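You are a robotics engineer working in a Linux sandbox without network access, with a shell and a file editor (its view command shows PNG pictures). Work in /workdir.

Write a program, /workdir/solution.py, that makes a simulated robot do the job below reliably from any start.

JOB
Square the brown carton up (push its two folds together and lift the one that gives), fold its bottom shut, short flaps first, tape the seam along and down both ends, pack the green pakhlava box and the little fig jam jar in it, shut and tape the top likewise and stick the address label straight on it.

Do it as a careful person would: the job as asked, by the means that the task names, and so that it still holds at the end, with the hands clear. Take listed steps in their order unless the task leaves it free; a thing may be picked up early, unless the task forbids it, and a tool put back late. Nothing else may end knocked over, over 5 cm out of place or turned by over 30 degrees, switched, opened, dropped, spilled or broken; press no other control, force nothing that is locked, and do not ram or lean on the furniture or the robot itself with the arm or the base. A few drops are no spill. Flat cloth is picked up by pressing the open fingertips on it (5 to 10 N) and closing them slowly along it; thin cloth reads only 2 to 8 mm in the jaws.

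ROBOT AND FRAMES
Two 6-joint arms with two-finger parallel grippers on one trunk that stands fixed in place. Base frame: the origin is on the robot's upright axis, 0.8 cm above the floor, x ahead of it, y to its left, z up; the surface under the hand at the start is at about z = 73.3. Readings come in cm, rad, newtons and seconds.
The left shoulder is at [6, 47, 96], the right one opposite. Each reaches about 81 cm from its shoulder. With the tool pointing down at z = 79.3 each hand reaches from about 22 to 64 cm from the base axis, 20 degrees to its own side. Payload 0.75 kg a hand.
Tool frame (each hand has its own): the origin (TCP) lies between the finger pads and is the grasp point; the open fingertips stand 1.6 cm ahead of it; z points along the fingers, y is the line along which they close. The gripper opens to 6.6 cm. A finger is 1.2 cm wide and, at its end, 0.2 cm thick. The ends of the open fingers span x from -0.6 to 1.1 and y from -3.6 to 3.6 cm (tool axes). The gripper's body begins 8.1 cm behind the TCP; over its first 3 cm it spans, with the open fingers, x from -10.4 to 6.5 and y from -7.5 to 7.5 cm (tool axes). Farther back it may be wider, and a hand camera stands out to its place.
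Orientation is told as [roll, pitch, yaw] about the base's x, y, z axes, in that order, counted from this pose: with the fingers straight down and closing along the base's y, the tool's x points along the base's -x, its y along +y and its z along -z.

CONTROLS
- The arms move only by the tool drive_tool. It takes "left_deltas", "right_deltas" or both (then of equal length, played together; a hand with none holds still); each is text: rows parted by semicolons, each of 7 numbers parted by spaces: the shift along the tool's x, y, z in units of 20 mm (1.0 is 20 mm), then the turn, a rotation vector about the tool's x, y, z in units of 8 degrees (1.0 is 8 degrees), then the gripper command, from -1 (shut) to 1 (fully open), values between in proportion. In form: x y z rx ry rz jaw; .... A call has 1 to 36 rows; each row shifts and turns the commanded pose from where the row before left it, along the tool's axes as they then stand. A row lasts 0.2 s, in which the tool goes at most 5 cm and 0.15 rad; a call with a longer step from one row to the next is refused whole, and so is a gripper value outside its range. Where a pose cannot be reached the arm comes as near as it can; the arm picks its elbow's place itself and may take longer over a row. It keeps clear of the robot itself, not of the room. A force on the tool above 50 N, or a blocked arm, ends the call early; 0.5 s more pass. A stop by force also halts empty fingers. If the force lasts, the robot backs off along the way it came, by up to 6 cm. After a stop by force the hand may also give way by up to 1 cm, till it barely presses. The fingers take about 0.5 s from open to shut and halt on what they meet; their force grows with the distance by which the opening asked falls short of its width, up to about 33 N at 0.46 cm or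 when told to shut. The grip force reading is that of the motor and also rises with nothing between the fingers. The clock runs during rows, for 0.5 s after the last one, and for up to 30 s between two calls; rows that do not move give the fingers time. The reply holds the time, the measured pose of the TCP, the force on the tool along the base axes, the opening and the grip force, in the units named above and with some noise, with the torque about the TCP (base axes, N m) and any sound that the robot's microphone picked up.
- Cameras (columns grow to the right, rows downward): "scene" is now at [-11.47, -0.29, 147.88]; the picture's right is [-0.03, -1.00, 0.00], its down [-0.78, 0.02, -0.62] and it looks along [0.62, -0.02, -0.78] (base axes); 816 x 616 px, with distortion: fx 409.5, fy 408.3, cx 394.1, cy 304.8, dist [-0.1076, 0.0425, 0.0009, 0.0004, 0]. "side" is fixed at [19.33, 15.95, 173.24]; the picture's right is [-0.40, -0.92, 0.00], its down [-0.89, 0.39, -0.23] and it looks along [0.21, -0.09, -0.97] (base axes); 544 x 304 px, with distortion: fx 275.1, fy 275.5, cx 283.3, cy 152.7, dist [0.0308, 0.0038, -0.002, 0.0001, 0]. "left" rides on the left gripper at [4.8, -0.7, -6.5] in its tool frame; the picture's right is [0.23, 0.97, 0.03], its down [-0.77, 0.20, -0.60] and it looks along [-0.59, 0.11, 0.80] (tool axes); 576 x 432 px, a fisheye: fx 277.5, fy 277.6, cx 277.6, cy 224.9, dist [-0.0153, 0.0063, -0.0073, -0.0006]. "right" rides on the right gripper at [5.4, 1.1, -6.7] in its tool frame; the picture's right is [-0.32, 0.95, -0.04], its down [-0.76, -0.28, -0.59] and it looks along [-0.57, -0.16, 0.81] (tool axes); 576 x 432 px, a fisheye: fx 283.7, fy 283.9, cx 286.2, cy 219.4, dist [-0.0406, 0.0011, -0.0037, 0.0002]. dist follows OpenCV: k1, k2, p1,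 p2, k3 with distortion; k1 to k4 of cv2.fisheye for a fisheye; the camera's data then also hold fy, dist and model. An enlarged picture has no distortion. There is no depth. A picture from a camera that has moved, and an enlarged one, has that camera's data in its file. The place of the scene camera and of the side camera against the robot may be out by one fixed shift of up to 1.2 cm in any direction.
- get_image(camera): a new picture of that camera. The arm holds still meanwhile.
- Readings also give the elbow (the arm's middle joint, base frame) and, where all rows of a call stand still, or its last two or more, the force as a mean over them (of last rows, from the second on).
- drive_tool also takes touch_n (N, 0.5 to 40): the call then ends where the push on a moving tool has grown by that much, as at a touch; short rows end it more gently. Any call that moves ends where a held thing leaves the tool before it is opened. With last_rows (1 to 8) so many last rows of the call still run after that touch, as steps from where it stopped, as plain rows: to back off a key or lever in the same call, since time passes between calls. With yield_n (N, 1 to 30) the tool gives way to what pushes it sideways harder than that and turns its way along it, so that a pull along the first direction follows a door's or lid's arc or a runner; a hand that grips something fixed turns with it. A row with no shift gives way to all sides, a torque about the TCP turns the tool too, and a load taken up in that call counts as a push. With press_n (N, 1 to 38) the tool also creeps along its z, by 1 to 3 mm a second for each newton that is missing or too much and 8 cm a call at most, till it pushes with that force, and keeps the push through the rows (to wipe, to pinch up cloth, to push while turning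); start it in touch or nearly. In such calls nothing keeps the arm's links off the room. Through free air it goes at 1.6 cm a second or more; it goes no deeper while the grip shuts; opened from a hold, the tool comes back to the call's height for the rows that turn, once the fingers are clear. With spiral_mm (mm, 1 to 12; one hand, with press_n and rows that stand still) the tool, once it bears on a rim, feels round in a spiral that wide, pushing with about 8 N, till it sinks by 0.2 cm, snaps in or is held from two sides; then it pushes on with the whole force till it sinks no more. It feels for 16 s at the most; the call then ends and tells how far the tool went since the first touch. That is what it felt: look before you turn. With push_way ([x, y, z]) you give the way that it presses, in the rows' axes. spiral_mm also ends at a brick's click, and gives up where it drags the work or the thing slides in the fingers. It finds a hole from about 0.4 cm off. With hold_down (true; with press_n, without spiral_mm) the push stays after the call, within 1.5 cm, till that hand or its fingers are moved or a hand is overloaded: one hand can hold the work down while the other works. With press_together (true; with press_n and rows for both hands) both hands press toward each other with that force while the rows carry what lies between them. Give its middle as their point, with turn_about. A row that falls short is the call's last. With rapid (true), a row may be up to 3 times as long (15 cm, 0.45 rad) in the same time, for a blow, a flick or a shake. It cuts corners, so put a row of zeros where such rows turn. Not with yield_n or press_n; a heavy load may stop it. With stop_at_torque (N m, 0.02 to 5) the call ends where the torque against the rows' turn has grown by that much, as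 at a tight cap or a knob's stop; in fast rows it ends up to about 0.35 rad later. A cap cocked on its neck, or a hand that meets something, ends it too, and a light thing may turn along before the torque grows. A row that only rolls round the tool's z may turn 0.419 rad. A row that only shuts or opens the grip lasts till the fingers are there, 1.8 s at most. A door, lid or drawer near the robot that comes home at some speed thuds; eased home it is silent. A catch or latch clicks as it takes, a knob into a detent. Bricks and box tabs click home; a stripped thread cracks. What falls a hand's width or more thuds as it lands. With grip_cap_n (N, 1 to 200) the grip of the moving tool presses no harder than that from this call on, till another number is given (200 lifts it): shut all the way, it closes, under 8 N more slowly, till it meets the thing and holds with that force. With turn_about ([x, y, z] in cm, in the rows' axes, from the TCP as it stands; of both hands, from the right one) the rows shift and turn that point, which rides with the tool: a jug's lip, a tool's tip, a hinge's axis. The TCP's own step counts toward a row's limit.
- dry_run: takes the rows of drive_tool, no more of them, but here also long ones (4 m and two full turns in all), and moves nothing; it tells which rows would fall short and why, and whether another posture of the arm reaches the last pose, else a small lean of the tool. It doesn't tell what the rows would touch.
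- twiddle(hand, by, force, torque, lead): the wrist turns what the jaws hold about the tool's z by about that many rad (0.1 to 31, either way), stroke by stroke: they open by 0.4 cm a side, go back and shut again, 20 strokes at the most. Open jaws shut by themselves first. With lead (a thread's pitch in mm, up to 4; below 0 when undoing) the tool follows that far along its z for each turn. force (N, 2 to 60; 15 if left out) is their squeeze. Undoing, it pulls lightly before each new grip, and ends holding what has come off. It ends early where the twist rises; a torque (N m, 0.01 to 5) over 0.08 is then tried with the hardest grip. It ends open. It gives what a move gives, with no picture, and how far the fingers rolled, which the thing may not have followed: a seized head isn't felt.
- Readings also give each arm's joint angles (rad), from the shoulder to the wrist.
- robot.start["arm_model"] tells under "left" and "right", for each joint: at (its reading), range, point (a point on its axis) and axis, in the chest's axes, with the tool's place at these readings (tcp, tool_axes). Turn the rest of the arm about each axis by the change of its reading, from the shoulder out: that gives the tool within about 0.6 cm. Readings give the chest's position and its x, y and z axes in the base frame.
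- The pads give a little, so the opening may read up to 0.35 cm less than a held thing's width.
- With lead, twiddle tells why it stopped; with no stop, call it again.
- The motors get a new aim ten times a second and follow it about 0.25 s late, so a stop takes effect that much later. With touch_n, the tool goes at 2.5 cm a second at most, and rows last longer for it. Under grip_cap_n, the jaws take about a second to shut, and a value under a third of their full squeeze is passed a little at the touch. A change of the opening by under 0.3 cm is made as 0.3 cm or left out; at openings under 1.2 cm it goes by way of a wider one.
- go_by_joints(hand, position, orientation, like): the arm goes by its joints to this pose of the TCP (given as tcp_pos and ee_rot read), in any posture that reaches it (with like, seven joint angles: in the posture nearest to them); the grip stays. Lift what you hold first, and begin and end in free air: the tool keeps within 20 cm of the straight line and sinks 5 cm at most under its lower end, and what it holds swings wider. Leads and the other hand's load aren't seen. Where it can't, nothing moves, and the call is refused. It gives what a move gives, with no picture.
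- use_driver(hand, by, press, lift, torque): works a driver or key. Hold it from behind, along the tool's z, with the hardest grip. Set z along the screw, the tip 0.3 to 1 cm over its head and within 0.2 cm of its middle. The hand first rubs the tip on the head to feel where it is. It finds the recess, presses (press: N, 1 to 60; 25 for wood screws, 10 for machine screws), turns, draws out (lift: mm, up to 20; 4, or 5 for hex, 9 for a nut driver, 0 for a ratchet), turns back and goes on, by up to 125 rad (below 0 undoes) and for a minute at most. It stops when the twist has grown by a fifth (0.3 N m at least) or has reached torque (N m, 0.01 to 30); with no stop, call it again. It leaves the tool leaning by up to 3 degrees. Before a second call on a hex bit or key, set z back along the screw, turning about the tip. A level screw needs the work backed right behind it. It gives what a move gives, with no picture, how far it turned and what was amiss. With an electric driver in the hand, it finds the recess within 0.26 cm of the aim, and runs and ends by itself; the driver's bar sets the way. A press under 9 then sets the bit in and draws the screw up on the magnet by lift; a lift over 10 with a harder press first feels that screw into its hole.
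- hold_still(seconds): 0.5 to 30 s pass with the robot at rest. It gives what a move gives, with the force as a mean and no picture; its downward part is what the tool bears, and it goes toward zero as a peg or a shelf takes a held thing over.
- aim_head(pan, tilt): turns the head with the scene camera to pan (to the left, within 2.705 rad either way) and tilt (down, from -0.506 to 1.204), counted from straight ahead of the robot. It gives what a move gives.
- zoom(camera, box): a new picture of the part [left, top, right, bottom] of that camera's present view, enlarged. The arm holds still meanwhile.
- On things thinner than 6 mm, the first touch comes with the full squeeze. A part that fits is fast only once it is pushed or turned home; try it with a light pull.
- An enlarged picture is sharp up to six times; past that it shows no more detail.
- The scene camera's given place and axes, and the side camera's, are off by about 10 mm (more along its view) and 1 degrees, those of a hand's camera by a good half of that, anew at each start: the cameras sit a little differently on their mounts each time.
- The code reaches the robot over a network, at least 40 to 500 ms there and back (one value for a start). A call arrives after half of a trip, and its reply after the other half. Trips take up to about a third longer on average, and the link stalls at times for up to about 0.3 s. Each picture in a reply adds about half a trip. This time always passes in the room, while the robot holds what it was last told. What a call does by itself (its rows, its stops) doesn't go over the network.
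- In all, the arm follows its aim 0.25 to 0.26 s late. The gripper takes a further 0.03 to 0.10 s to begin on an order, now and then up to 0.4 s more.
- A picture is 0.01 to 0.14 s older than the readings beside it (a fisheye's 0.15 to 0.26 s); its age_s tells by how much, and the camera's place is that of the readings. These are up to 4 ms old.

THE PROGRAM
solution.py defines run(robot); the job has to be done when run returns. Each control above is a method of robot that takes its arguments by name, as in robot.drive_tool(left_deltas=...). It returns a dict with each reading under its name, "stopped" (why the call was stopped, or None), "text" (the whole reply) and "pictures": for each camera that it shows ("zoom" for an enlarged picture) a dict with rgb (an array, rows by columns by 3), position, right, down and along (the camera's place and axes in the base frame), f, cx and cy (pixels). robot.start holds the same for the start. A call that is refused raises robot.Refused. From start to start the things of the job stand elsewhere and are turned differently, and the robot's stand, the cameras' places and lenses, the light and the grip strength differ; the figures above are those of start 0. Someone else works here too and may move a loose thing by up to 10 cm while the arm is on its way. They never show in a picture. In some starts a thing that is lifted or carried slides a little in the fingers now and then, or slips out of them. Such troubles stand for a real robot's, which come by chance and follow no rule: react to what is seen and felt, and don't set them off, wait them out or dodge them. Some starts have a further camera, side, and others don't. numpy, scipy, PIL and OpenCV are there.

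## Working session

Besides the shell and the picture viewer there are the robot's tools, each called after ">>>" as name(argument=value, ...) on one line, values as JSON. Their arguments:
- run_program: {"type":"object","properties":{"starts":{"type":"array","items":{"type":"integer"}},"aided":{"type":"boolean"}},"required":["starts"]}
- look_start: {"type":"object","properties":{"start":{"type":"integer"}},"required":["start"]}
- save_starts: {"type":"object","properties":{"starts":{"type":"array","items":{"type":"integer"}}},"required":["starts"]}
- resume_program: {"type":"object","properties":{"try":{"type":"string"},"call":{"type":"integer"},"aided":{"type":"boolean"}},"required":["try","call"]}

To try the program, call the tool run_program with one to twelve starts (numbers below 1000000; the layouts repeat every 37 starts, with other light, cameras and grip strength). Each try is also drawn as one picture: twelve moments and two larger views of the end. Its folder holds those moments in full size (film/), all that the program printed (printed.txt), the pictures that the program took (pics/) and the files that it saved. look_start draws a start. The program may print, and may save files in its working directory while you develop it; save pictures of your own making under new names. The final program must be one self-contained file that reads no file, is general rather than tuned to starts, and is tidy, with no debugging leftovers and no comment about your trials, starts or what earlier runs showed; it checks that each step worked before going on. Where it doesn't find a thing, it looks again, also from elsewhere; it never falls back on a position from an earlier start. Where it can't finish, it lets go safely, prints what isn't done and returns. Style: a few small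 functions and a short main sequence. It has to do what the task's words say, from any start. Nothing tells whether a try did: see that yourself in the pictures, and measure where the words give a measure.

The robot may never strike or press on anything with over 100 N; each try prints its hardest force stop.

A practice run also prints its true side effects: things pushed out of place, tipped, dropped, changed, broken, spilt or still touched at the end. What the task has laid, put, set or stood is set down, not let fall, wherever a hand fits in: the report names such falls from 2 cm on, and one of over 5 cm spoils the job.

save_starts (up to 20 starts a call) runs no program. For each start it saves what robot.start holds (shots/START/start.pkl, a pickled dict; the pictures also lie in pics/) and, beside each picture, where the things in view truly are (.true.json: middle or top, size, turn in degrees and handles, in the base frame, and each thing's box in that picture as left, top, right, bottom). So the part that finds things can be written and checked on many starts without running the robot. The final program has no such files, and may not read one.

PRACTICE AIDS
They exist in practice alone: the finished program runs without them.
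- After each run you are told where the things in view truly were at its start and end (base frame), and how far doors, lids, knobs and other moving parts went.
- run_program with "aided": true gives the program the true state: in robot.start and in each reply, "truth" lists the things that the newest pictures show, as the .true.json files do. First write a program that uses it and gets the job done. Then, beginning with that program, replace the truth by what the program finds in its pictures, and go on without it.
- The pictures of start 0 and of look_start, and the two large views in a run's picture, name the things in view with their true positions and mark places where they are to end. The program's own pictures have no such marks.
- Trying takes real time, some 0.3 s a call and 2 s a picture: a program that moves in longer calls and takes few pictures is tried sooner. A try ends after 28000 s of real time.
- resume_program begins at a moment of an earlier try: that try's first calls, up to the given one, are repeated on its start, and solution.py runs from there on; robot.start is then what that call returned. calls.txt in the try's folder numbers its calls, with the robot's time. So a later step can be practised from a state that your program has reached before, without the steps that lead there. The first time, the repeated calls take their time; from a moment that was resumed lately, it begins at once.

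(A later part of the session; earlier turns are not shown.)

```bash
cd /workdir && cat src/a_geometry.py src/b_arms.py
```

```text
"""Erects, packs, tapes and labels a carton with two arms.

Lengths are in cm, angles in degrees, forces in newtons; poses are 4 x 4 matrices, alone or stacked.
A hand's pose is that of the point between its fingertips. A carton's frame has x along its
length, from the left hand's end to the right hand's, y away from the robot and z up.
"""
from collections import namedtuple

import cv2
import numpy as np
from numpy.linalg import inv, norm
from scipy.optimize import least_squares
from scipy.spatial.transform import Rotation


class Trouble(Exception):
    """A step did not come out as it should."""


# ------------------------------------------------------------------ geometry

X, Y, Z = range(3)


def sin(angle):
    return np.sin(np.radians(angle))


def cos(angle):
    return np.cos(np.radians(angle))


def atan(y, x):
    return np.degrees(np.arctan2(y, x))


def wrap(angle, period=360):
    return (angle + period / 2) % period - period / 2


def shift(x=0.0, y=0.0, z=0.0):
    offset = np.stack(np.broadcast_arrays(x, y, z), -1)
    frame = np.tile(np.eye(4), offset.shape[:-1] + (1, 1))
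    frame[..., :3, 3] = offset
    return frame


def spin(axis, angle):
    frame, i, j = np.tile(np.eye(4), np.shape(angle) + (1, 1)), (axis + 1) % 3, (axis + 2) % 3
    frame[..., i, i] = frame[..., j, j] = cos(angle)
    frame[..., j, i], frame[..., i, j] = sin(angle), -sin(angle)
    return frame


def spot(x, y, z, yaw):
    return shift(x, y, z) @ spin(Z, yaw)


def aim(x, y, z, bearing, dip, roll=0):
    """A hand at (x, y, z) that points along the bearing and down by dip, its camera underneath."""
    return spot(x, y, z, bearing) @ spin(Y, 90 + np.asarray(dip)) @ spin(Z, roll)


def place(frame):
    return frame[..., :3, 3]


def yaw_of(frame):
    return atan(frame[..., 1, 0], frame[..., 0, 0])


def carried(frame, points):
    return np.asarray(points, float) @ np.swapaxes(frame[..., :3, :3], -1, -2) + frame[..., None, :3, 3]


def difference(goal, frame):
    """Shift and rotation vector, in base axes, that take frame to goal."""
    turn = Rotation.from_matrix(goal[..., :3, :3] @ np.swapaxes(frame[..., :3, :3], -1, -2))
    return np.concatenate([place(goal) - place(frame), turn.as_rotvec(degrees=True)], -1)


def moved(frame, step):
    result = shift(*step[:3]) @ frame
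    result[:3, :3] = Rotation.from_rotvec(step[3:], degrees=True).as_matrix() @ frame[:3, :3]
    return result


def grid(*axes):
    return [values.ravel() for values in np.meshgrid(*axes)]


Block = namedtuple("Block", "frame size")  # stands on its frame's origin


def clearance(balls, blocks):
    """The least gap between balls (x, y, z, radius) and blocks."""
    least = np.full(balls.shape[:-2], np.inf)
    for frame, size in blocks:
        beyond = abs(carried(inv(frame @ shift(z=size[2] / 2)), balls[..., :3])) - np.divide(size, 2)
        gaps = norm(np.maximum(beyond, 0), axis=-1) + np.minimum(beyond.max(-1), 0) - balls[..., 3]
        least = np.minimum(least, gaps.min(-1))
    return least


def balls_at(frame, balls):
    centres = carried(frame, balls[:, :3])
    return np.concatenate([centres, np.broadcast_to(balls[:, 3:], centres.shape[:-1] + (1,))], -1)


# ------------------------------------------------------------------ the arms' build

HANDS = LEFT, RIGHT = "left", "right"
SHOULDER = {LEFT: shift(6, 47, 96), RIGHT: shift(6, -47, 96)}
JOINT_SIGNS = {LEFT: np.array([-1, 1, 1, -1, 1, -1]), RIGHT: np.ones(6)}
LOWEST, HIGHEST = np.array([[-165, -95, 30, -166, -97, -166], [165, 62, 168, 166, 118, 166]])
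UPPER_ARM, ELBOW_OFFSET, FOREARM = 30, 5.955, 30
WRIST_TO_TIPS, TIPS_TO_TCP = shift(0.35, 0, 21.52), shift(-0.35, 0, -1.55)
STIFFNESS = np.radians([70, 265, 227, 78, 45, 10.4])  # N m for each degree
SAG = np.array([0, 0.15, 0.155, 0.57, 0.29, 0])  # degrees for each N m of weight
FRICTION = np.array([0.115, 0.17, 0.17, 0.115, 0.23, 0.14])
LOAD_FRICTION = np.array([0, 0.08, 0.08, 0.23, 0, 0])
PLATFORM = Block(shift(-12), (60, 140, 83.3))
BODY = [Block(shift(6, 47), (20, 20, 100)), Block(shift(6, -47), (20, 20, 100)), Block(shift(-18), (20, 30, 160))]
HAND_BALLS = np.array(
    [(x, y, -10, 1.3) for x in (-1.2, 0.6) for y in (-6.2, -3.7, -1.2, 1.2, 3.7, 6.2)]
    + [(5, 0, -9.6, 1.1), (-8.5, 0, -13.6, 2.9), (-1.3, 0, -13, 2.9), (-0.3, 0, -17, 3), (-0.3, 0, -21.5, 3.4)])


def hand_balls(jaw):
    fingers = [(0, side * (jaw / 2 + 0.2 * radius), -depth, radius)
               for side in (-1, 1) for depth, radius in ((0.5, 0.5), (2, 1), (4, 1.7), (6.5, 2.4))]
    return np.vstack([fingers, HAND_BALLS])


def links(hand, joints):
    """The frames of the elbow, the wrist and the fingertips."""
    q = np.moveaxis(joints, -1, 0)
    elbow = SHOULDER[hand] @ spin(Z, q[0]) @ spin(Y, q[1]) @ shift(ELBOW_OFFSET, 0, UPPER_ARM)
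    wrist = elbow @ spin(Y, q[2]) @ shift(z=FOREARM)
    return elbow, wrist, wrist @ spin(Z, q[3]) @ spin(Y, q[4]) @ spin(Z, q[5]) @ WRIST_TO_TIPS


def postures(hand, pose):
    """Both sets of joint angles for a pose, and the room that each has to spare, roughly in cm."""
    x, y, z = np.moveaxis(place(inv(SHOULDER[hand]) @ pose @ inv(WRIST_TO_TIPS)), -1, 0)
    upper, kink, span = np.hypot(UPPER_ARM, ELBOW_OFFSET), atan(ELBOW_OFFSET, UPPER_ARM), norm([x, y, z], axis=0)
    bend = np.degrees(np.arccos(np.clip((span ** 2 - upper ** 2 - FOREARM ** 2) / (2 * upper * FOREARM), -1, 1)))
    lean = atan(np.hypot(x, y), z) - atan(FOREARM * sin(bend), upper + FOREARM * cos(bend))
    w = spin(Y, -lean - bend) @ spin(Z, -atan(y, x)) @ pose
    one = np.stack([atan(y, x), lean - kink, bend + kink, atan(w[..., 1, 2], w[..., 0, 2]),
                    atan(norm(w[..., :2, 2], axis=-1), w[..., 2, 2]), atan(w[..., 2, 1], -w[..., 2, 0])], -1)
    both = np.stack([one, wrap(one * [1, 1, 1, 1, -1, 1] + [0, 0, 0, 180, 0, 180])])
    room = np.minimum(both - LOWEST, HIGHEST - both)[..., [1, 3, 4, 5]].min(-1) / 2
    return both, np.minimum(room, np.minimum(59.5 - span, span - 16))


def jacobian(hand, joints):
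    poses = links(hand, joints + 0.01 * np.eye(7, 6))[2]
    return poses[6], difference(poses[:6], poses[6]).T / 0.01


def follow(hand, pose, before):
    """Joint angles near those before that put the fingertips in place; at a limit the hand leans."""
    weights, joints = np.array([1, 1, 1, 0.07, 0.07, 0.07]), np.clip(before, LOWEST, HIGHEST)
    for _ in range(5):
        now, slopes = jacobian(hand, joints)
        excess = joints - np.clip(joints, LOWEST, HIGHEST)
        terms = np.vstack([slopes * weights[:, None], 0.005 * np.eye(6), np.diag(excess != 0)])
        wanted = np.concatenate([difference(pose, now) * weights, 0.005 * (before - joints), -0.99 * excess])
        joints = joints + np.linalg.lstsq(terms, wanted, rcond=None)[0]
    return joints


def weight_torques(hand, joints, load):
    elbow, wrist, tips = (place(frame)[:, 2] for frame in links(hand, joints + 0.01 * np.eye(7, 6)))
    energy = 0.0981 * (0.7 * elbow + 0.92 * wrist + (0.28 + load) * tips)
    return (energy[:6] - energy[6]) / np.radians(0.01)


# ------------------------------------------------------------------ moving the arms

Way = namedtuple("Way", "poses jaw push", defaults=(None, 0))  # jaw: opening; push: force in base axes
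ROW_TIME, ROWS_PER_CALL, WIDE_OPEN = 0.2, 36, 6.6


class Arm:
    """One arm: what it was last told, and how to tell it more."""

    def __init__(self, hand, reply):
        self.hand, self.load, self.cargo = hand, 0, np.empty((0, 4))
        self.zeros = np.zeros(6)  # what the joints' readings are out by
        self.read(reply)
        self.jaw = self.opening
        self.start_anew()

    def read(self, reply):
        self.measured = np.degrees(np.delete(reply[f"{self.hand}_joint angles"], 2)) * JOINT_SIGNS[self.hand] + self.zeros
        self.at, self.opening = links(self.hand, self.measured)[2], reply[f"{self.hand}_gripper_width"]

    def tcp(self, joints):
        """The pose that the robot reads at these joint angles."""
        return links(self.hand, joints - self.zeros)[2] @ TIPS_TO_TCP

    def start_anew(self):
        self.pose, self.joints, self.sent = self.at, self.measured, self.tcp(self.measured)
        self.push, self.trend = np.zeros(3), np.zeros(6)

    def balls(self, joints, jaw):
        elbow, wrist, tips = links(self.hand, joints)
        forearm = np.array([(0, 0, -depth, 4) for depth in range(5, 31, 5)])
        return np.concatenate([balls_at(tips, np.vstack([hand_balls(jaw), self.cargo])), balls_at(wrist, forearm)], -2)

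    def row(self, joints, jaw, push):
        """The row that leads to these joint angles, allowing for sag, friction and the wanted push."""
        self.trend = np.clip(self.trend + (joints - self.joints) / 0.17, -1, 1)
        self.joints, self.jaw, self.push = joints, jaw, push
        self.pose, slopes = jacobian(self.hand, joints)
        weight = weight_torques(self.hand, joints, self.load)
        lead = weight * SAG + self.trend * (FRICTION + abs(weight) * LOAD_FRICTION)
        lead += np.degrees(push @ slopes[:3]) / 100 / STIFFNESS
        step = difference(inv(self.sent) @ self.tcp(joints + lead), np.eye(4))
        step = np.round(step / max(1, norm(step[:3]) / 4.9, norm(step[3:]) / 8.5), 3)
        self.sent = self.sent @ moved(np.eye(4), step)
        return " ".join(f"{value:.6f}" for value in (*step[:3] / 2, *step[3:] / 8, np.clip(2 * jaw / WIDE_OPEN - 1, -1, 1)))

    def posture_for(self, poses):
        """Joint angles for the first of the poses from which the others are followed best."""
        def miss(joints):
            total = abs(joints - self.joints).sum() / 400 + abs(joints[[3, 5]]).sum() / 200
            for pose in poses:
                for _ in range(3):
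                    joints = follow(self.hand, pose, joints)
                total += norm(difference(pose, links(self.hand, joints)[2]))
            return total
        return min((follow(self.hand, poses[0], guess) for guess in postures(self.hand, poses[0])[0]), key=miss)

    def route(self, goal, jaw, blocks, other):
        """A path of joint angles to the goal, straight or by one waypoint, clear of blocks and the other arm."""
        spread = np.linspace(0, 1, 300)[:, None] ** 0.5 * [25, 25, 25, 50, 40, 50]
        vias = (self.joints + goal) / 2 + np.random.default_rng(0).normal(size=spread.shape) * spread
        best = None
        for batch in np.split(np.clip(vias, LOWEST, HIGHEST), [1, 60, 120, 180, 240]):
            paths = np.concatenate([np.linspace(self.joints, batch, 16)[:-1], np.linspace(batch, goal, 16)])
            balls = self.balls(paths, jaw)
            gaps = np.minimum(clearance(balls, blocks), gap_between(balls, other))
            gone, left = (norm(balls - balls[end], axis=-1).max(-1) for end in (0, -1))
            wanted = np.minimum(3, np.minimum(gaps[0] + gone / 8, gaps[-1] + left / 8) - 0.5)
            lack = np.maximum(wanted - gaps, 0).max(0)
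            costs = 300 * lack + norm(np.diff(balls, axis=0), axis=-1).max(-1).sum(0)
            pick = costs.argmin()
            if best is None or costs[pick] < best[0]:
                best = costs[pick], lack[pick], paths[:, pick]
            if best[1] < 0.1:
                break
        if best[1] > 2:
            raise Trouble(f"the {self.hand} arm finds no free way")
        return best[2]

    def paced(self, path):
        """The path at one set of joint angles for each row."""
        poses = links(self.hand, path)[2]
        steps = difference(poses[1:], poses[:-1])
        rows = np.max([abs(np.diff(path, axis=0)).max(1) / 8, norm(steps[:, :3], axis=1) / 4,
                       norm(steps[:, 3:], axis=1) / 7.5], 0) * (1.4 if self.load else 1)
        clock = np.cumsum([0, *rows])
        ticks = np.linspace(0, clock[-1], int(clock[-1]) + 2)[1:]
        return np.column_stack([np.interp(ticks, clock, joint) for joint in path.T])


def gap_between(balls, others):
    a, b = balls[..., :, None, :], others[..., None, :, :]
    return (norm(a[..., :3] - b[..., :3], axis=-1) - a[..., 3] - b[..., 3]).min((-1, -2))


def padded(values, length):
    return [values[min(i, len(values) - 1)] for i in range(length)]


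class Arms(dict):
    """Both arms, by hand."""

    def __init__(self, robot):
        super().__init__({hand: Arm(hand, robot.start) for hand in HANDS})
        self.robot, self.heard = robot, ""

    def call(self, control, **arguments):
        reply = getattr(self.robot, control)(**arguments)
        self.heard += reply["text"]
        halted = reply["stopped"] or "out of reach" in reply["text"]
        for arm in self.values():
            arm.read(reply)
            if halted:
                arm.start_anew()
        if halted:
            raise Trouble(f"the move was cut short: {reply['stopped'] or 'out of reach'}")

    def play(self, tracks, **options):
        length = max(map(len, tracks.values()))
        for first in range(0, length, ROWS_PER_CALL):
            rows = {f"{hand}_deltas": ";".join(self[hand].row(*state) for state in padded(track, length)[first:][:ROWS_PER_CALL])
                    for hand, track in tracks.items()}
            self.call("drive_tool", **rows, **options)

    def glide(self, ways, speed=8):
        """Moves the hands in step and in straight lines through the poses of their ways."""
        tracks, stops = {}, {}
        for hand, way in ways.items():
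            arm, poses = self[hand], np.reshape(way.poses, (-1, 4, 4))
            jaws = np.broadcast_to(arm.jaw if way.jaw is None else way.jaw, len(poses))
            stops[hand] = [(arm.pose, arm.jaw, arm.push), *zip(poses, jaws, np.broadcast_to(way.push, (len(poses), 3)))]
            tracks[hand] = [(follow(hand, arm.pose, arm.measured),)]
        length = max(map(len, stops.values()))
        for i in range(length - 1):
            legs = {hand: padded(stops[hand], length)[i:i + 2] for hand in ways}
            steps = {hand: difference(end[0], begin[0]) for hand, (begin, end) in legs.items()}
            seconds = max(max(norm(step[:3]) / speed, norm(step[3:]) / min(5 * speed, 34)) for step in steps.values())
            for part in np.linspace(0, 1, int(seconds / ROW_TIME) + 2)[1:]:
                for hand, (begin, end) in legs.items():
                    pose = moved(begin[0], part * steps[hand])
                    joints = follow(hand, pose, tracks[hand][-1][0])
                    if norm(place(links(hand, joints)[2] - pose)) > 1:
                        raise Trouble(f"the work is out of the {hand} hand's reach")
                    tracks[hand].append((joints, *(a + part * (b - a) for a, b in zip(begin[1:], end[1:]))))
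        self.play({hand: track[1:] for hand, track in tracks.items()})

    def move(self, hand, poses, jaw=None, push=0, speed=8):
        self.glide({hand: Way(poses, jaw, push)}, speed)

    def insist(self, ways):
        """Goes pose by pose against a resistance, each time aiming farther by what was missing."""
        leads = {hand: place(self[hand].pose - self[hand].at) for hand in ways}
        for i in range(max(len(way.poses) for way in ways.values())):
            goals = {hand: way.poses[min(i, len(way.poses) - 1)] for hand, way in ways.items()}
            self.glide({hand: Way(shift(*leads[hand]) @ goals[hand]) for hand in ways}, speed=5)
            for hand in ways:
                lead = leads[hand] + place(goals[hand] - self[hand].at)
                leads[hand] = lead / max(1, norm(lead) / 4)

    def travel(self, ways, blocks):
        """Takes the hands through free air to the first poses of their ways."""
        standing = {hand: arm.balls(arm.joints, arm.jaw) for hand, arm in self.items()}
        tracks = {}
        for hand, way in ways.items():
            arm, other = self[hand], RIGHT if hand == LEFT else LEFT
            jaw = arm.jaw if way.jaw is None else way.jaw
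            goal = arm.posture_for(np.reshape(way.poses, (-1, 4, 4)))
            path = arm.paced(arm.route(goal, max(jaw, arm.jaw), blocks, standing[other]))
            tracks[hand] = [(joints, width, np.zeros(3)) for joints, width in zip(path, np.linspace(arm.jaw, jaw, len(path) + 1)[1:])]
            standing[hand] = arm.balls(goal, jaw)
        length = max(map(len, tracks.values()))
        sweeps = [self[hand].balls(np.array([state[0] for state in padded(track, length)]), WIDE_OPEN) for hand, track in tracks.items()]
        together = len(sweeps) == 1 or gap_between(*sweeps).min() > 2
        for group in [tracks] if together else [dict([item]) for item in tracks.items()]:
            self.play(group)
        for hand in ways:
            if abs(self[hand].measured - self[hand].joints).max() > 60 or norm(place(self[hand].pose - self[hand].at)) > 1:
                self.settle(self[hand])

    def settle(self, arm):
        """In free air: gives the robot the arm's pose and posture outright, for the rows to count from."""
        arm.sent = arm.tcp(arm.joints)
        angles = Rotation.from_matrix((arm.sent @ spin(Y, 180))[:3, :3]).as_euler("xyz")
        self.call("go_by_joints", hand=arm.hand, position=place(arm.sent).tolist(), orientation=angles.tolist(),
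                  like=np.insert(np.radians(arm.joints) * JOINT_SIGNS[arm.hand], 2, 0).tolist())
        self.move(arm.hand, arm.pose)

    def grip(self, hand, jaw, force=200):
        """Opens or shuts the fingers and returns the opening that they come to."""
        arm = self[hand]
        self.play({hand: [(arm.joints, jaw, arm.push)] * 3}, grip_cap_n=force)
        return arm.opening

    def wait(self, seconds):
        self.call("hold_still", seconds=seconds)
```

```bash
cd /workdir && cat src/c_things.py src/d_vision.py src/z_dev.py
```

```text
# ------------------------------------------------------------------ the things of the job

BOX, JAR, GUN, LABEL, CARTON = "green pakhlava box", "little fig jam jar", "red tape gun", "address label", "brown carton"
LONG, SHORT, WALL, FLAP, CARD = 22, 15, 10.1, 7.7, 0.4  # the carton's inner sizes
END, SIDE, FOLD = LONG / 2 + CARD, SHORT / 2 + CARD, (LONG + SHORT) / 2
FLAT, BOTTOM_NEAR, BOTTOM_UP, TOP_NEAR, TOP_UP = range(5)  # the carton's stances, a quarter turn apart
MIDDLE_HEIGHT = [CARD, SIDE, WALL / 2 + FLAP + 0.1, SIDE, WALL / 2 + 0.2]
BOTTOM, TOP = range(2)
SHORT_FLAPS, LONG_FLAPS = slice(0, 2), slice(2, 4)  # of an end's left, right, far and near flap
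ROLLER = shift(14.15, -5.05, 2.9)  # in the frame of the gun as it lies, x from its handle forward
GUN_PARTS = [Block(shift(-8.9, -1.75), (13, 2.4, 4.7)), Block(shift(4.3, 0.75), (11, 7.5, 5.8)),
             Block(shift(4.3, 0.75), (7.5, 11, 5.8)), Block(shift(12, -3.5), (7, 6, 5.8))]
GUN_BALLS = np.array([(-13.5, -1.75, 2.9, 2.2), (-9.5, -1.75, 2.9, 2.2), (13.5, -4.3, 2.9, 2.9)]
                     + [(4.3 + 3 * cos(angle), 0.75 + 3 * sin(angle), 2.9, 2.9) for angle in range(0, 360, 60)])
FEEDER = Block(shift(0, 2.6, -7.5), (12, 11.8, 7.5))  # in the frame of the label


def carton_parts(stance, flaps):
    """The corners of the carton's body and flaps, from the table under its middle."""
    if stance == FLAT:
        return [corners((2 * FOLD + CARD, WALL + 2 * FLAP, 1))]
    parts = [corners((2 * END, 2 * SIDE, WALL)) - (0, 0, WALL / 2)]
    for end, angles in zip((-1, 1), flaps):
        for bearing, angle in zip((180, 0, 90 * end, -90 * end), angles):
            width, reach, hinge = (LONG, SIDE, WALL / 2) if bearing % 180 else (SHORT - 0.7, END, WALL / 2 - CARD)
            frame = spin(Z, bearing) @ shift(reach - CARD, 0, hinge) @ spin(Y, -angle) @ shift(CARD / 2)
            parts.append(carried(frame, corners((CARD, width, FLAP))) * (1, 1, end))
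    return carried(shift(z=MIDDLE_HEIGHT[stance]) @ spin(X, -90 * stance), parts)


def corners(size):
    return np.column_stack(grid((-0.5, 0.5), (-0.5, 0.5), (0, 1))) * size


class Job:
    """The robot and all that is known of the work."""

    def __init__(self, robot):
        self.robot, self.arms = robot, Arms(robot)
        self.table = 74  # to within a cm or two, until it is measured
        self.lens = robot.start["pictures"]["scene"]
        self.eye, self.mount = camera_frame(self.lens), np.eye(4)  # the scene camera, and its place against the stated one
        self.things, self.limits = {}, []
        self.carton, self.stance, self.flaps = None, FLAT, np.zeros((2, 4))
        self.work_spot = self.pack_spot = self.gun_home = None

    @property
    def rim(self):
        """The carton's frame at the upper edge of its walls."""
        return self.carton @ shift(z=MIDDLE_HEIGHT[self.stance] + WALL / 2)

    @property
    def upper_flaps(self):
        return self.flaps[TOP if self.stance == TOP_UP else BOTTOM]

    def blocks(self, *names):
        found = []
        for name in names:
            if name == CARTON and self.carton is not None:
                extent = abs(np.vstack(carton_parts(self.stance, self.flaps))).max(0)
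                found.append(Block(self.carton, extent * (2, 2, 1)))
            elif name in self.things:
                thing = self.things[name]
                parts = {GUN: GUN_PARTS, LABEL: [FEEDER, Block(shift(), thing.size)]}.get(name, [Block(shift(), thing.size)])
                found += [Block(thing.frame @ part.frame, part.size) for part in parts]
        return found

    def travel(self, ways):
        room = [Block(shift(), (300, 300, self.table)), PLATFORM, *BODY, *self.limits]
        self.arms.travel(ways, room + self.blocks(CARTON, *self.things))


# ------------------------------------------------------------------ seeing

Picture = namedtuple("Picture", "rgb frame focus centre")
FINGER = np.array([(side * x, y, -depth) for depth, x, thickness in ((0, 0.5, 0.1), (0.3, 0.6, 0.11), (5.7, 2.4, 1.9))
                   for side in (-1, 1) for y in (0, thickness)])
SHOWN_POSES = [(20, 11, 106, 120, 5, 20), (18, 7, 112, 95, 45, 10), (25, 5, 107, 40, 0, 70), (31, 8, 93, 20, 0, 25),
               (41, 14, 89, 90, 30, 15), (39, 7, 89, 100, 50, 45), (32, 6, 89, 105, 55, 20), (27, 11, 91, 145, 65, 25)]


def camera_frame(picture):
    return np.vstack([np.transpose([picture[key] for key in ("right", "down", "along", "position")]), [0, 0, 0, 1]])


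def project(picture, points):
    view = (np.asarray(points) - place(picture.frame)) @ picture.frame[:3, :3]
    return view[..., :2] / view[..., 2:] * picture.focus + picture.centre


def look(job, point, half):
    """An enlarged picture from the scene camera, about 2 * half wide at the point."""
    lens, (x, y, depth) = job.lens, carried(inv(job.eye), [point])[0]
    middle = np.array([x, y]) / depth * lens["f"] * (1 + lens["dist"][0] * (x * x + y * y) / depth ** 2)
    reach = half * lens["f"] / depth * np.array([1, 0.75])
    middle = np.clip(middle + (lens["cx"], lens["cy"]), reach, lens["rgb"].shape[1::-1] - reach - 1)
    picture = job.robot.zoom(camera="scene", box=[int(edge) for edge in (*middle - reach, *middle + reach)])["pictures"]["zoom"]
    job.eye = camera_frame(picture) @ job.mount
    return Picture(blur(np.float32(picture["rgb"]), 1), job.eye, picture["f"], (picture["cx"], picture["cy"]))


def blur(image, sigma):
    return cv2.GaussianBlur(image, (0, 0), sigma)


def silhouette(picture, parts):
    """Where the picture would show these convex parts."""
    canvas = np.zeros(picture.rgb.shape[:2], np.float32)
    for part in parts:
        cv2.fillConvexPoly(canvas, cv2.convexHull(np.int32(project(picture, part) * 16)), 1, shift=4)
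    return canvas


def match(image, shape, pixel, offset, size, sigma, reach):
    """How far the shape's outline around the pixel is shifted in the image, and its contrast there."""
    edges = cv2.getRectSubPix(blur(shape, sigma) - blur(shape, 2 * sigma), (size, size), pixel.tolist())
    edges *= np.outer(np.hanning(size), np.hanning(size)) ** 0.5
    edges /= np.where(edges > 0, edges[edges > 0].sum(), -edges[edges < 0].sum())
    contrast = cv2.matchTemplate(cv2.getRectSubPix(image, (size + 2 * reach,) * 2, (pixel + offset).tolist()), edges, cv2.TM_CCORR)
    return offset + np.subtract(cv2.minMaxLoc(contrast)[3], reach), contrast.max()


def see_fingertips(picture, arm):
    """Each open fingertip that shows clearly: its place in the hand and its pixel."""
    dark = -np.log(np.clip(picture.rgb.max(2), 60, 130))
    fingers = silhouette(picture, [carried(arm.at, (FINGER + (0, arm.opening / 2, 0)) * (1, side, 1)) for side in (-1, 1)])
    rough, _ = match(dark, fingers, project(picture, place(arm.at)), 0, 341, 4, 170)
    for tip in np.array([(0, side * (arm.opening / 2 + 0.05), 0) for side in (-1, 1)]):
        pixel = project(picture, place(arm.at @ shift(*tip)))
        offset, contrast = match(dark, fingers, pixel, rough, 51, 1, 22)
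        if contrast > 0.25:
            yield tip, pixel + offset


def calibrate(job):
    """Finds from pictures of the fingertips how the camera truly sits and what the joints' readings are out by."""
    def unpack(errors):
        camera, *zeros = np.split(errors * np.array([1.5] * 6 + [1, 0.15, 0.15, 2.5, 2.5, 2.5] * 2), 3)
        return moved(np.eye(4), camera), dict(zip(HANDS, zeros))

    def misses(errors):
        mount, zeros = unpack(errors)
        pixels = np.ravel([project(picture._replace(frame=picture.frame @ mount), place(links(hand, joints + zeros[hand])[2] @ shift(*tip))) - pixel
                           for picture, hand, joints, tip, pixel in sightings])
        return np.concatenate([pixels / (16 + pixels ** 2) ** 0.25, errors])

    sightings = []
    for x, y, z, bearing, dip, roll in SHOWN_POSES:
        job.travel(pair(shift(0, -10), lambda k: aim(x, k * y, z, -k * bearing, dip, k * roll), WIDE_OPEN))
        for hand, arm in job.arms.items():
            picture = look(job, place(arm.at), 14)
            sightings += [(picture, hand, arm.measured, *seen) for seen in see_fingertips(picture, arm)]
    fit = least_squares(misses, np.zeros(18))
    if (abs(fit.fun[:-18]) < 2).sum() < 32:
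        raise Trouble("the fingertips were not seen well enough")
    job.mount, zeros = unpack(fit.x)
    log("CAL", len(sightings), F(np.percentile(abs(fit.fun[:-18]), [50, 90, 100])), "cam", F(difference(job.eye @ job.mount, job.eye), 2), *[F(z, 2) for z in zeros.values()])
    for hand, arm in job.arms.items():
        arm.zeros = zeros[hand]




# ======================= DEV HOOK =======================
import pickle, traceback, time
np.set_printoptions(precision=1, suppress=True, linewidth=200)
_LOG = open('log.txt', 'w'); _REC = open('rec.pkl', 'wb'); _N = [CALL0, 0.0, '']
def log(*a): print(*a, file=_LOG, flush=True)
def F(v, n=1): return ','.join('%.*f' % (n, x) for x in v)
def FF(T): return F(place(T)) + '/%.0f' % yaw_of(T)
class Spy:
    def __init__(s, r): s.r = r; s.start = r.start; s.Refused = r.Refused; s.truth = {}
    def __getattr__(s, name):
        def f(**k):
            r = getattr(s.r, name)(**k); _N[0] += 1; _N[1] = r.get('clock', _N[1]); s.last = r
            if r.get('pictures') and name in ('zoom', 'get_image'): s.truth = {t['name']: t for t in r.get('truth', [])}; s.pic = r['pictures'].get('zoom' if name == 'zoom' else k['camera'])
            return r
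        return f
_call = Arms.call
def call(self, control, **k):
    try: _call(self, control, **k)
    finally:
        r = self.robot.last
        who = [f for f in traceback.extract_stack() if f.name not in ('call', 'spy', 'play', 'glide', 'move', 'run', '<lambda>', 'wait', 'attempt')][-1]
        hs = [h for h in HANDS if h + '_deltas' in k or k.get('hand') == h]
        extra = [l for l in r['text'].split('\n') if not l.startswith(('clock', 'left_', 'right_', 'left joints', 'right joints', 'chest', 'head', 'stops so'))]
        log('  .', _N[0], '%s:%d' % (who.name, who.lineno), *['%s e=%s r%.0f F=%s w%.1f' % (h[0], F(place(self[h].at - self[h].pose)), norm(difference(self[h].at, self[h].pose)[3:]), F(r[h + '_ft_force'], 0), self[h].opening) for h in hs], *([] if FAKE else extra))
Arms.call = call
def true_carton(job):
    T = job.robot.truth; c = T.get(CARTON)
    if not c: return None
    st = job.stance; yaw = wrap(c['yaw'] + 70, 180) - 70
    th = [t['now'] for n, t in T.items() if n.endswith(('left wall', 'right wall'))] + [180 - t['now'] for n, t in T.items() if n.endswith('back wall')] + [88]
    return spot(*c['centre'][:2], job.table, yaw) @ shift(7.5 * cos(th[0]), {2: 7.7, 4: -7.7}.get(st, 0))
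def true_text(job):
    T = job.robot.truth; c = T.get(CARTON, {})
    return 'z%.1f tilt %s ' % (c.get('centre', [0, 0, 0])[2] - job.table, c.get('tilt')) + ' '.join(sorted(''.join(w[0] for w in n.split()[2:4])[::-1] + '=%d' % t['now'] for n, t in T.items() if t.get('now') and 'back wall' not in n))
def record(job, kind, **extra):
    if FAKE: return
    cv2.imwrite('v%03d.jpg' % _N[0], np.ascontiguousarray(job.robot.pic['rgb'][..., ::-1]), [cv2.IMWRITE_JPEG_QUALITY, 98, cv2.IMWRITE_JPEG_SAMPLING_FACTOR, cv2.IMWRITE_JPEG_SAMPLING_FACTOR_444])
    pickle.dump(dict(n=_N[0], kind=kind, step=_N[2], pic={k: v for k, v in job.robot.pic.items() if k != 'rgb'}, truth=job.robot.truth, state=snapshot(job), **extra), _REC); _REC.flush()
def plain(v):
    if isinstance(v, Block): return ('B', v.frame, v.size)
    if isinstance(v, dict): return {k: plain(x) for k, x in v.items() if k != 'rgb'}
    if isinstance(v, list): return [plain(x) for x in v]
    return v
def rich(v):
    if isinstance(v, tuple) and len(v) == 3 and isinstance(v[0], str): return Block(*v[1:])
    if isinstance(v, dict): return {k: rich(x) for k, x in v.items()}
    if isinstance(v, list): return [rich(x) for x in v]
    return v
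def snapshot(job): return plain(dict(job={k: v for k, v in vars(job).items() if k not in ('robot', 'arms')}, arms={h: vars(a) for h, a in job.arms.items()}))
def find(job, name):
    if name == CARTON:
        look(job, place(job.carton) + (0, 0, MIDDLE_HEIGHT[job.stance]), 30); record(job, name)
        if FAKE and job.stance: return job.carton
        before, job.carton = job.carton, true_carton(job)
        log(' ', _N[0], 'CARTON', FF(job.carton), 'd', FF(inv(before) @ job.carton), true_text(job))
        if job.stance and any(t['now'] < 70 for n, t in job.robot.truth.items() if n.endswith('t wall') and 'now' in t): raise RuntimeError('collapsed')
        return job.carton
    look(job, place(job.things[name].frame), 26 if name == GUN else 19); record(job, name)
    if not (FAKE and job.stance):
        t = job.robot.truth[name]
        job.things[name] = Block(spot(*t['centre'][:2], t['centre'][2] if name == LABEL else job.table, t['yaw']), np.array(t['size']))
        log(' ', _N[0], name, FF(job.things[name].frame), t['tilt'])
    return job.things[name].frame
def grip_on(job, name, grip):
    arm = job.arms[RIGHT if name == GUN else LEFT]; G0 = arm.at @ inv(grip)
    look(job, place(G0), 22 if name == GUN else 14); record(job, 'held ' + name, grip=grip)
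    t = job.robot.truth.get(name)
    if FAKE or not t: return grip
    if name == LABEL:
        log('  label in hand', FF(G0), t['centre'], t['yaw'], t['tilt']); return grip
    def G(r): T = moved(G0, np.r_[0, 0, 0, r]); T[:3, 3] = t['centre']; return T @ shift(z=-2.9)
    T = G(least_squares(lambda r: np.r_[(carried(G(r), [(-9.35, -1.78, 2.9)])[0] - t['handles'][0]) / .05, (np.degrees(np.arccos(G(r)[2, 2])) - t['tilt']) / .3, r * .002], np.zeros(3)).x)
    log('  gun: roller off', F(place(inv(job.rim) @ T @ ROLLER) - place(inv(job.rim) @ G0 @ ROLLER)), 'grip', F(place(inv(T) @ arm.at)))
    return inv(T) @ arm.at
_see = see_fingertips
def see_fingertips(picture, arm):
    if FAKE: return [(t, project(picture, place(arm.at @ shift(*t)))) for t in np.array([(0, 3, 0), (0, -3, 0)])]
    seen = list(_see(picture, arm)); record(JOB, 'tip', hand=arm.hand, seen=seen); return seen
def survey(job):
    job.arms.call('aim_head', pan=-0.1, tilt=0.9); park(job)
    for arm in job.arms.values(): job.arms.settle(arm)
    look(job, (45, -10, 74), 72); record(job, 'wide')
    job.limits = [Block(shift(), (300, 300, 84)), Block(shift(90), (62, 300, 115))]
    calibrate(job); park(job)
    look(job, (45, -10, 74), 72); record(job, 'wide'); T = job.robot.truth
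    job.table = T[CARTON]['foot_top_z'][0]; job.carton = flat = true_carton(job)
    job.limits = [Block(shift(*place(flat)) @ shift(23, 12) @ spin(Y, 35) @ shift(15), (30, 56, 34))]
    for name in (BOX, JAR, LABEL, GUN):
        job.things[name] = Block(shift(*T[name]['centre']) if name in T else shift(6, -34) @ flat, None); find(job, name)
def run(robot):
    global JOB
    JOB = job = Job(Spy(robot)); names = [n for n, _ in STEPS]; first = 0
    if RESUME:
        s = rich(pickle.loads(RESUME)); vars(job).update(s['job']); first = names.index(FROM)
        job.lens['rgb'] = np.zeros((616, 816, 3), np.uint8)
        for h in HANDS: vars(job.arms[h]).update(s['arms'][h]); job.arms[h].read(robot.start)
    try:
        for name, step in STEPS[first:]:
            _N[2] = name; log('STEP', name, _N[0], 't=%.0f' % _N[1]); pickle.dump((_N[0], snapshot(job)), open('at_%s.pkl' % name, 'wb'))
            if name == UNTIL: break
            step(job)
            if name == 'spots': log('  work', FF(job.work_spot), 'pack', FF(job.pack_spot))
        log('DONE', _N[0], 't=%.0f' % _N[1])
    except Exception as e:
        log('FAILED', _N[2], repr(e), [(f.name, f.lineno) for f in traceback.extract_tb(e.__traceback__)[1:]])
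    if not FAKE:
        look(job, place(job.carton) + (0, 0, 8), 30); record(job, 'end'); log('  END', true_text(job), [(n[:12], t['centre'], t['yaw'], t['tilt']) for n, t in job.robot.truth.items() if n in (BOX, JAR, LABEL)])
_roomiest = roomiest
def roomiest(*rooms):
    i = _roomiest(*rooms); log('  rooms', traceback.extract_stack()[-2].name, i, F(np.array(rooms)[:, i])); return i
```

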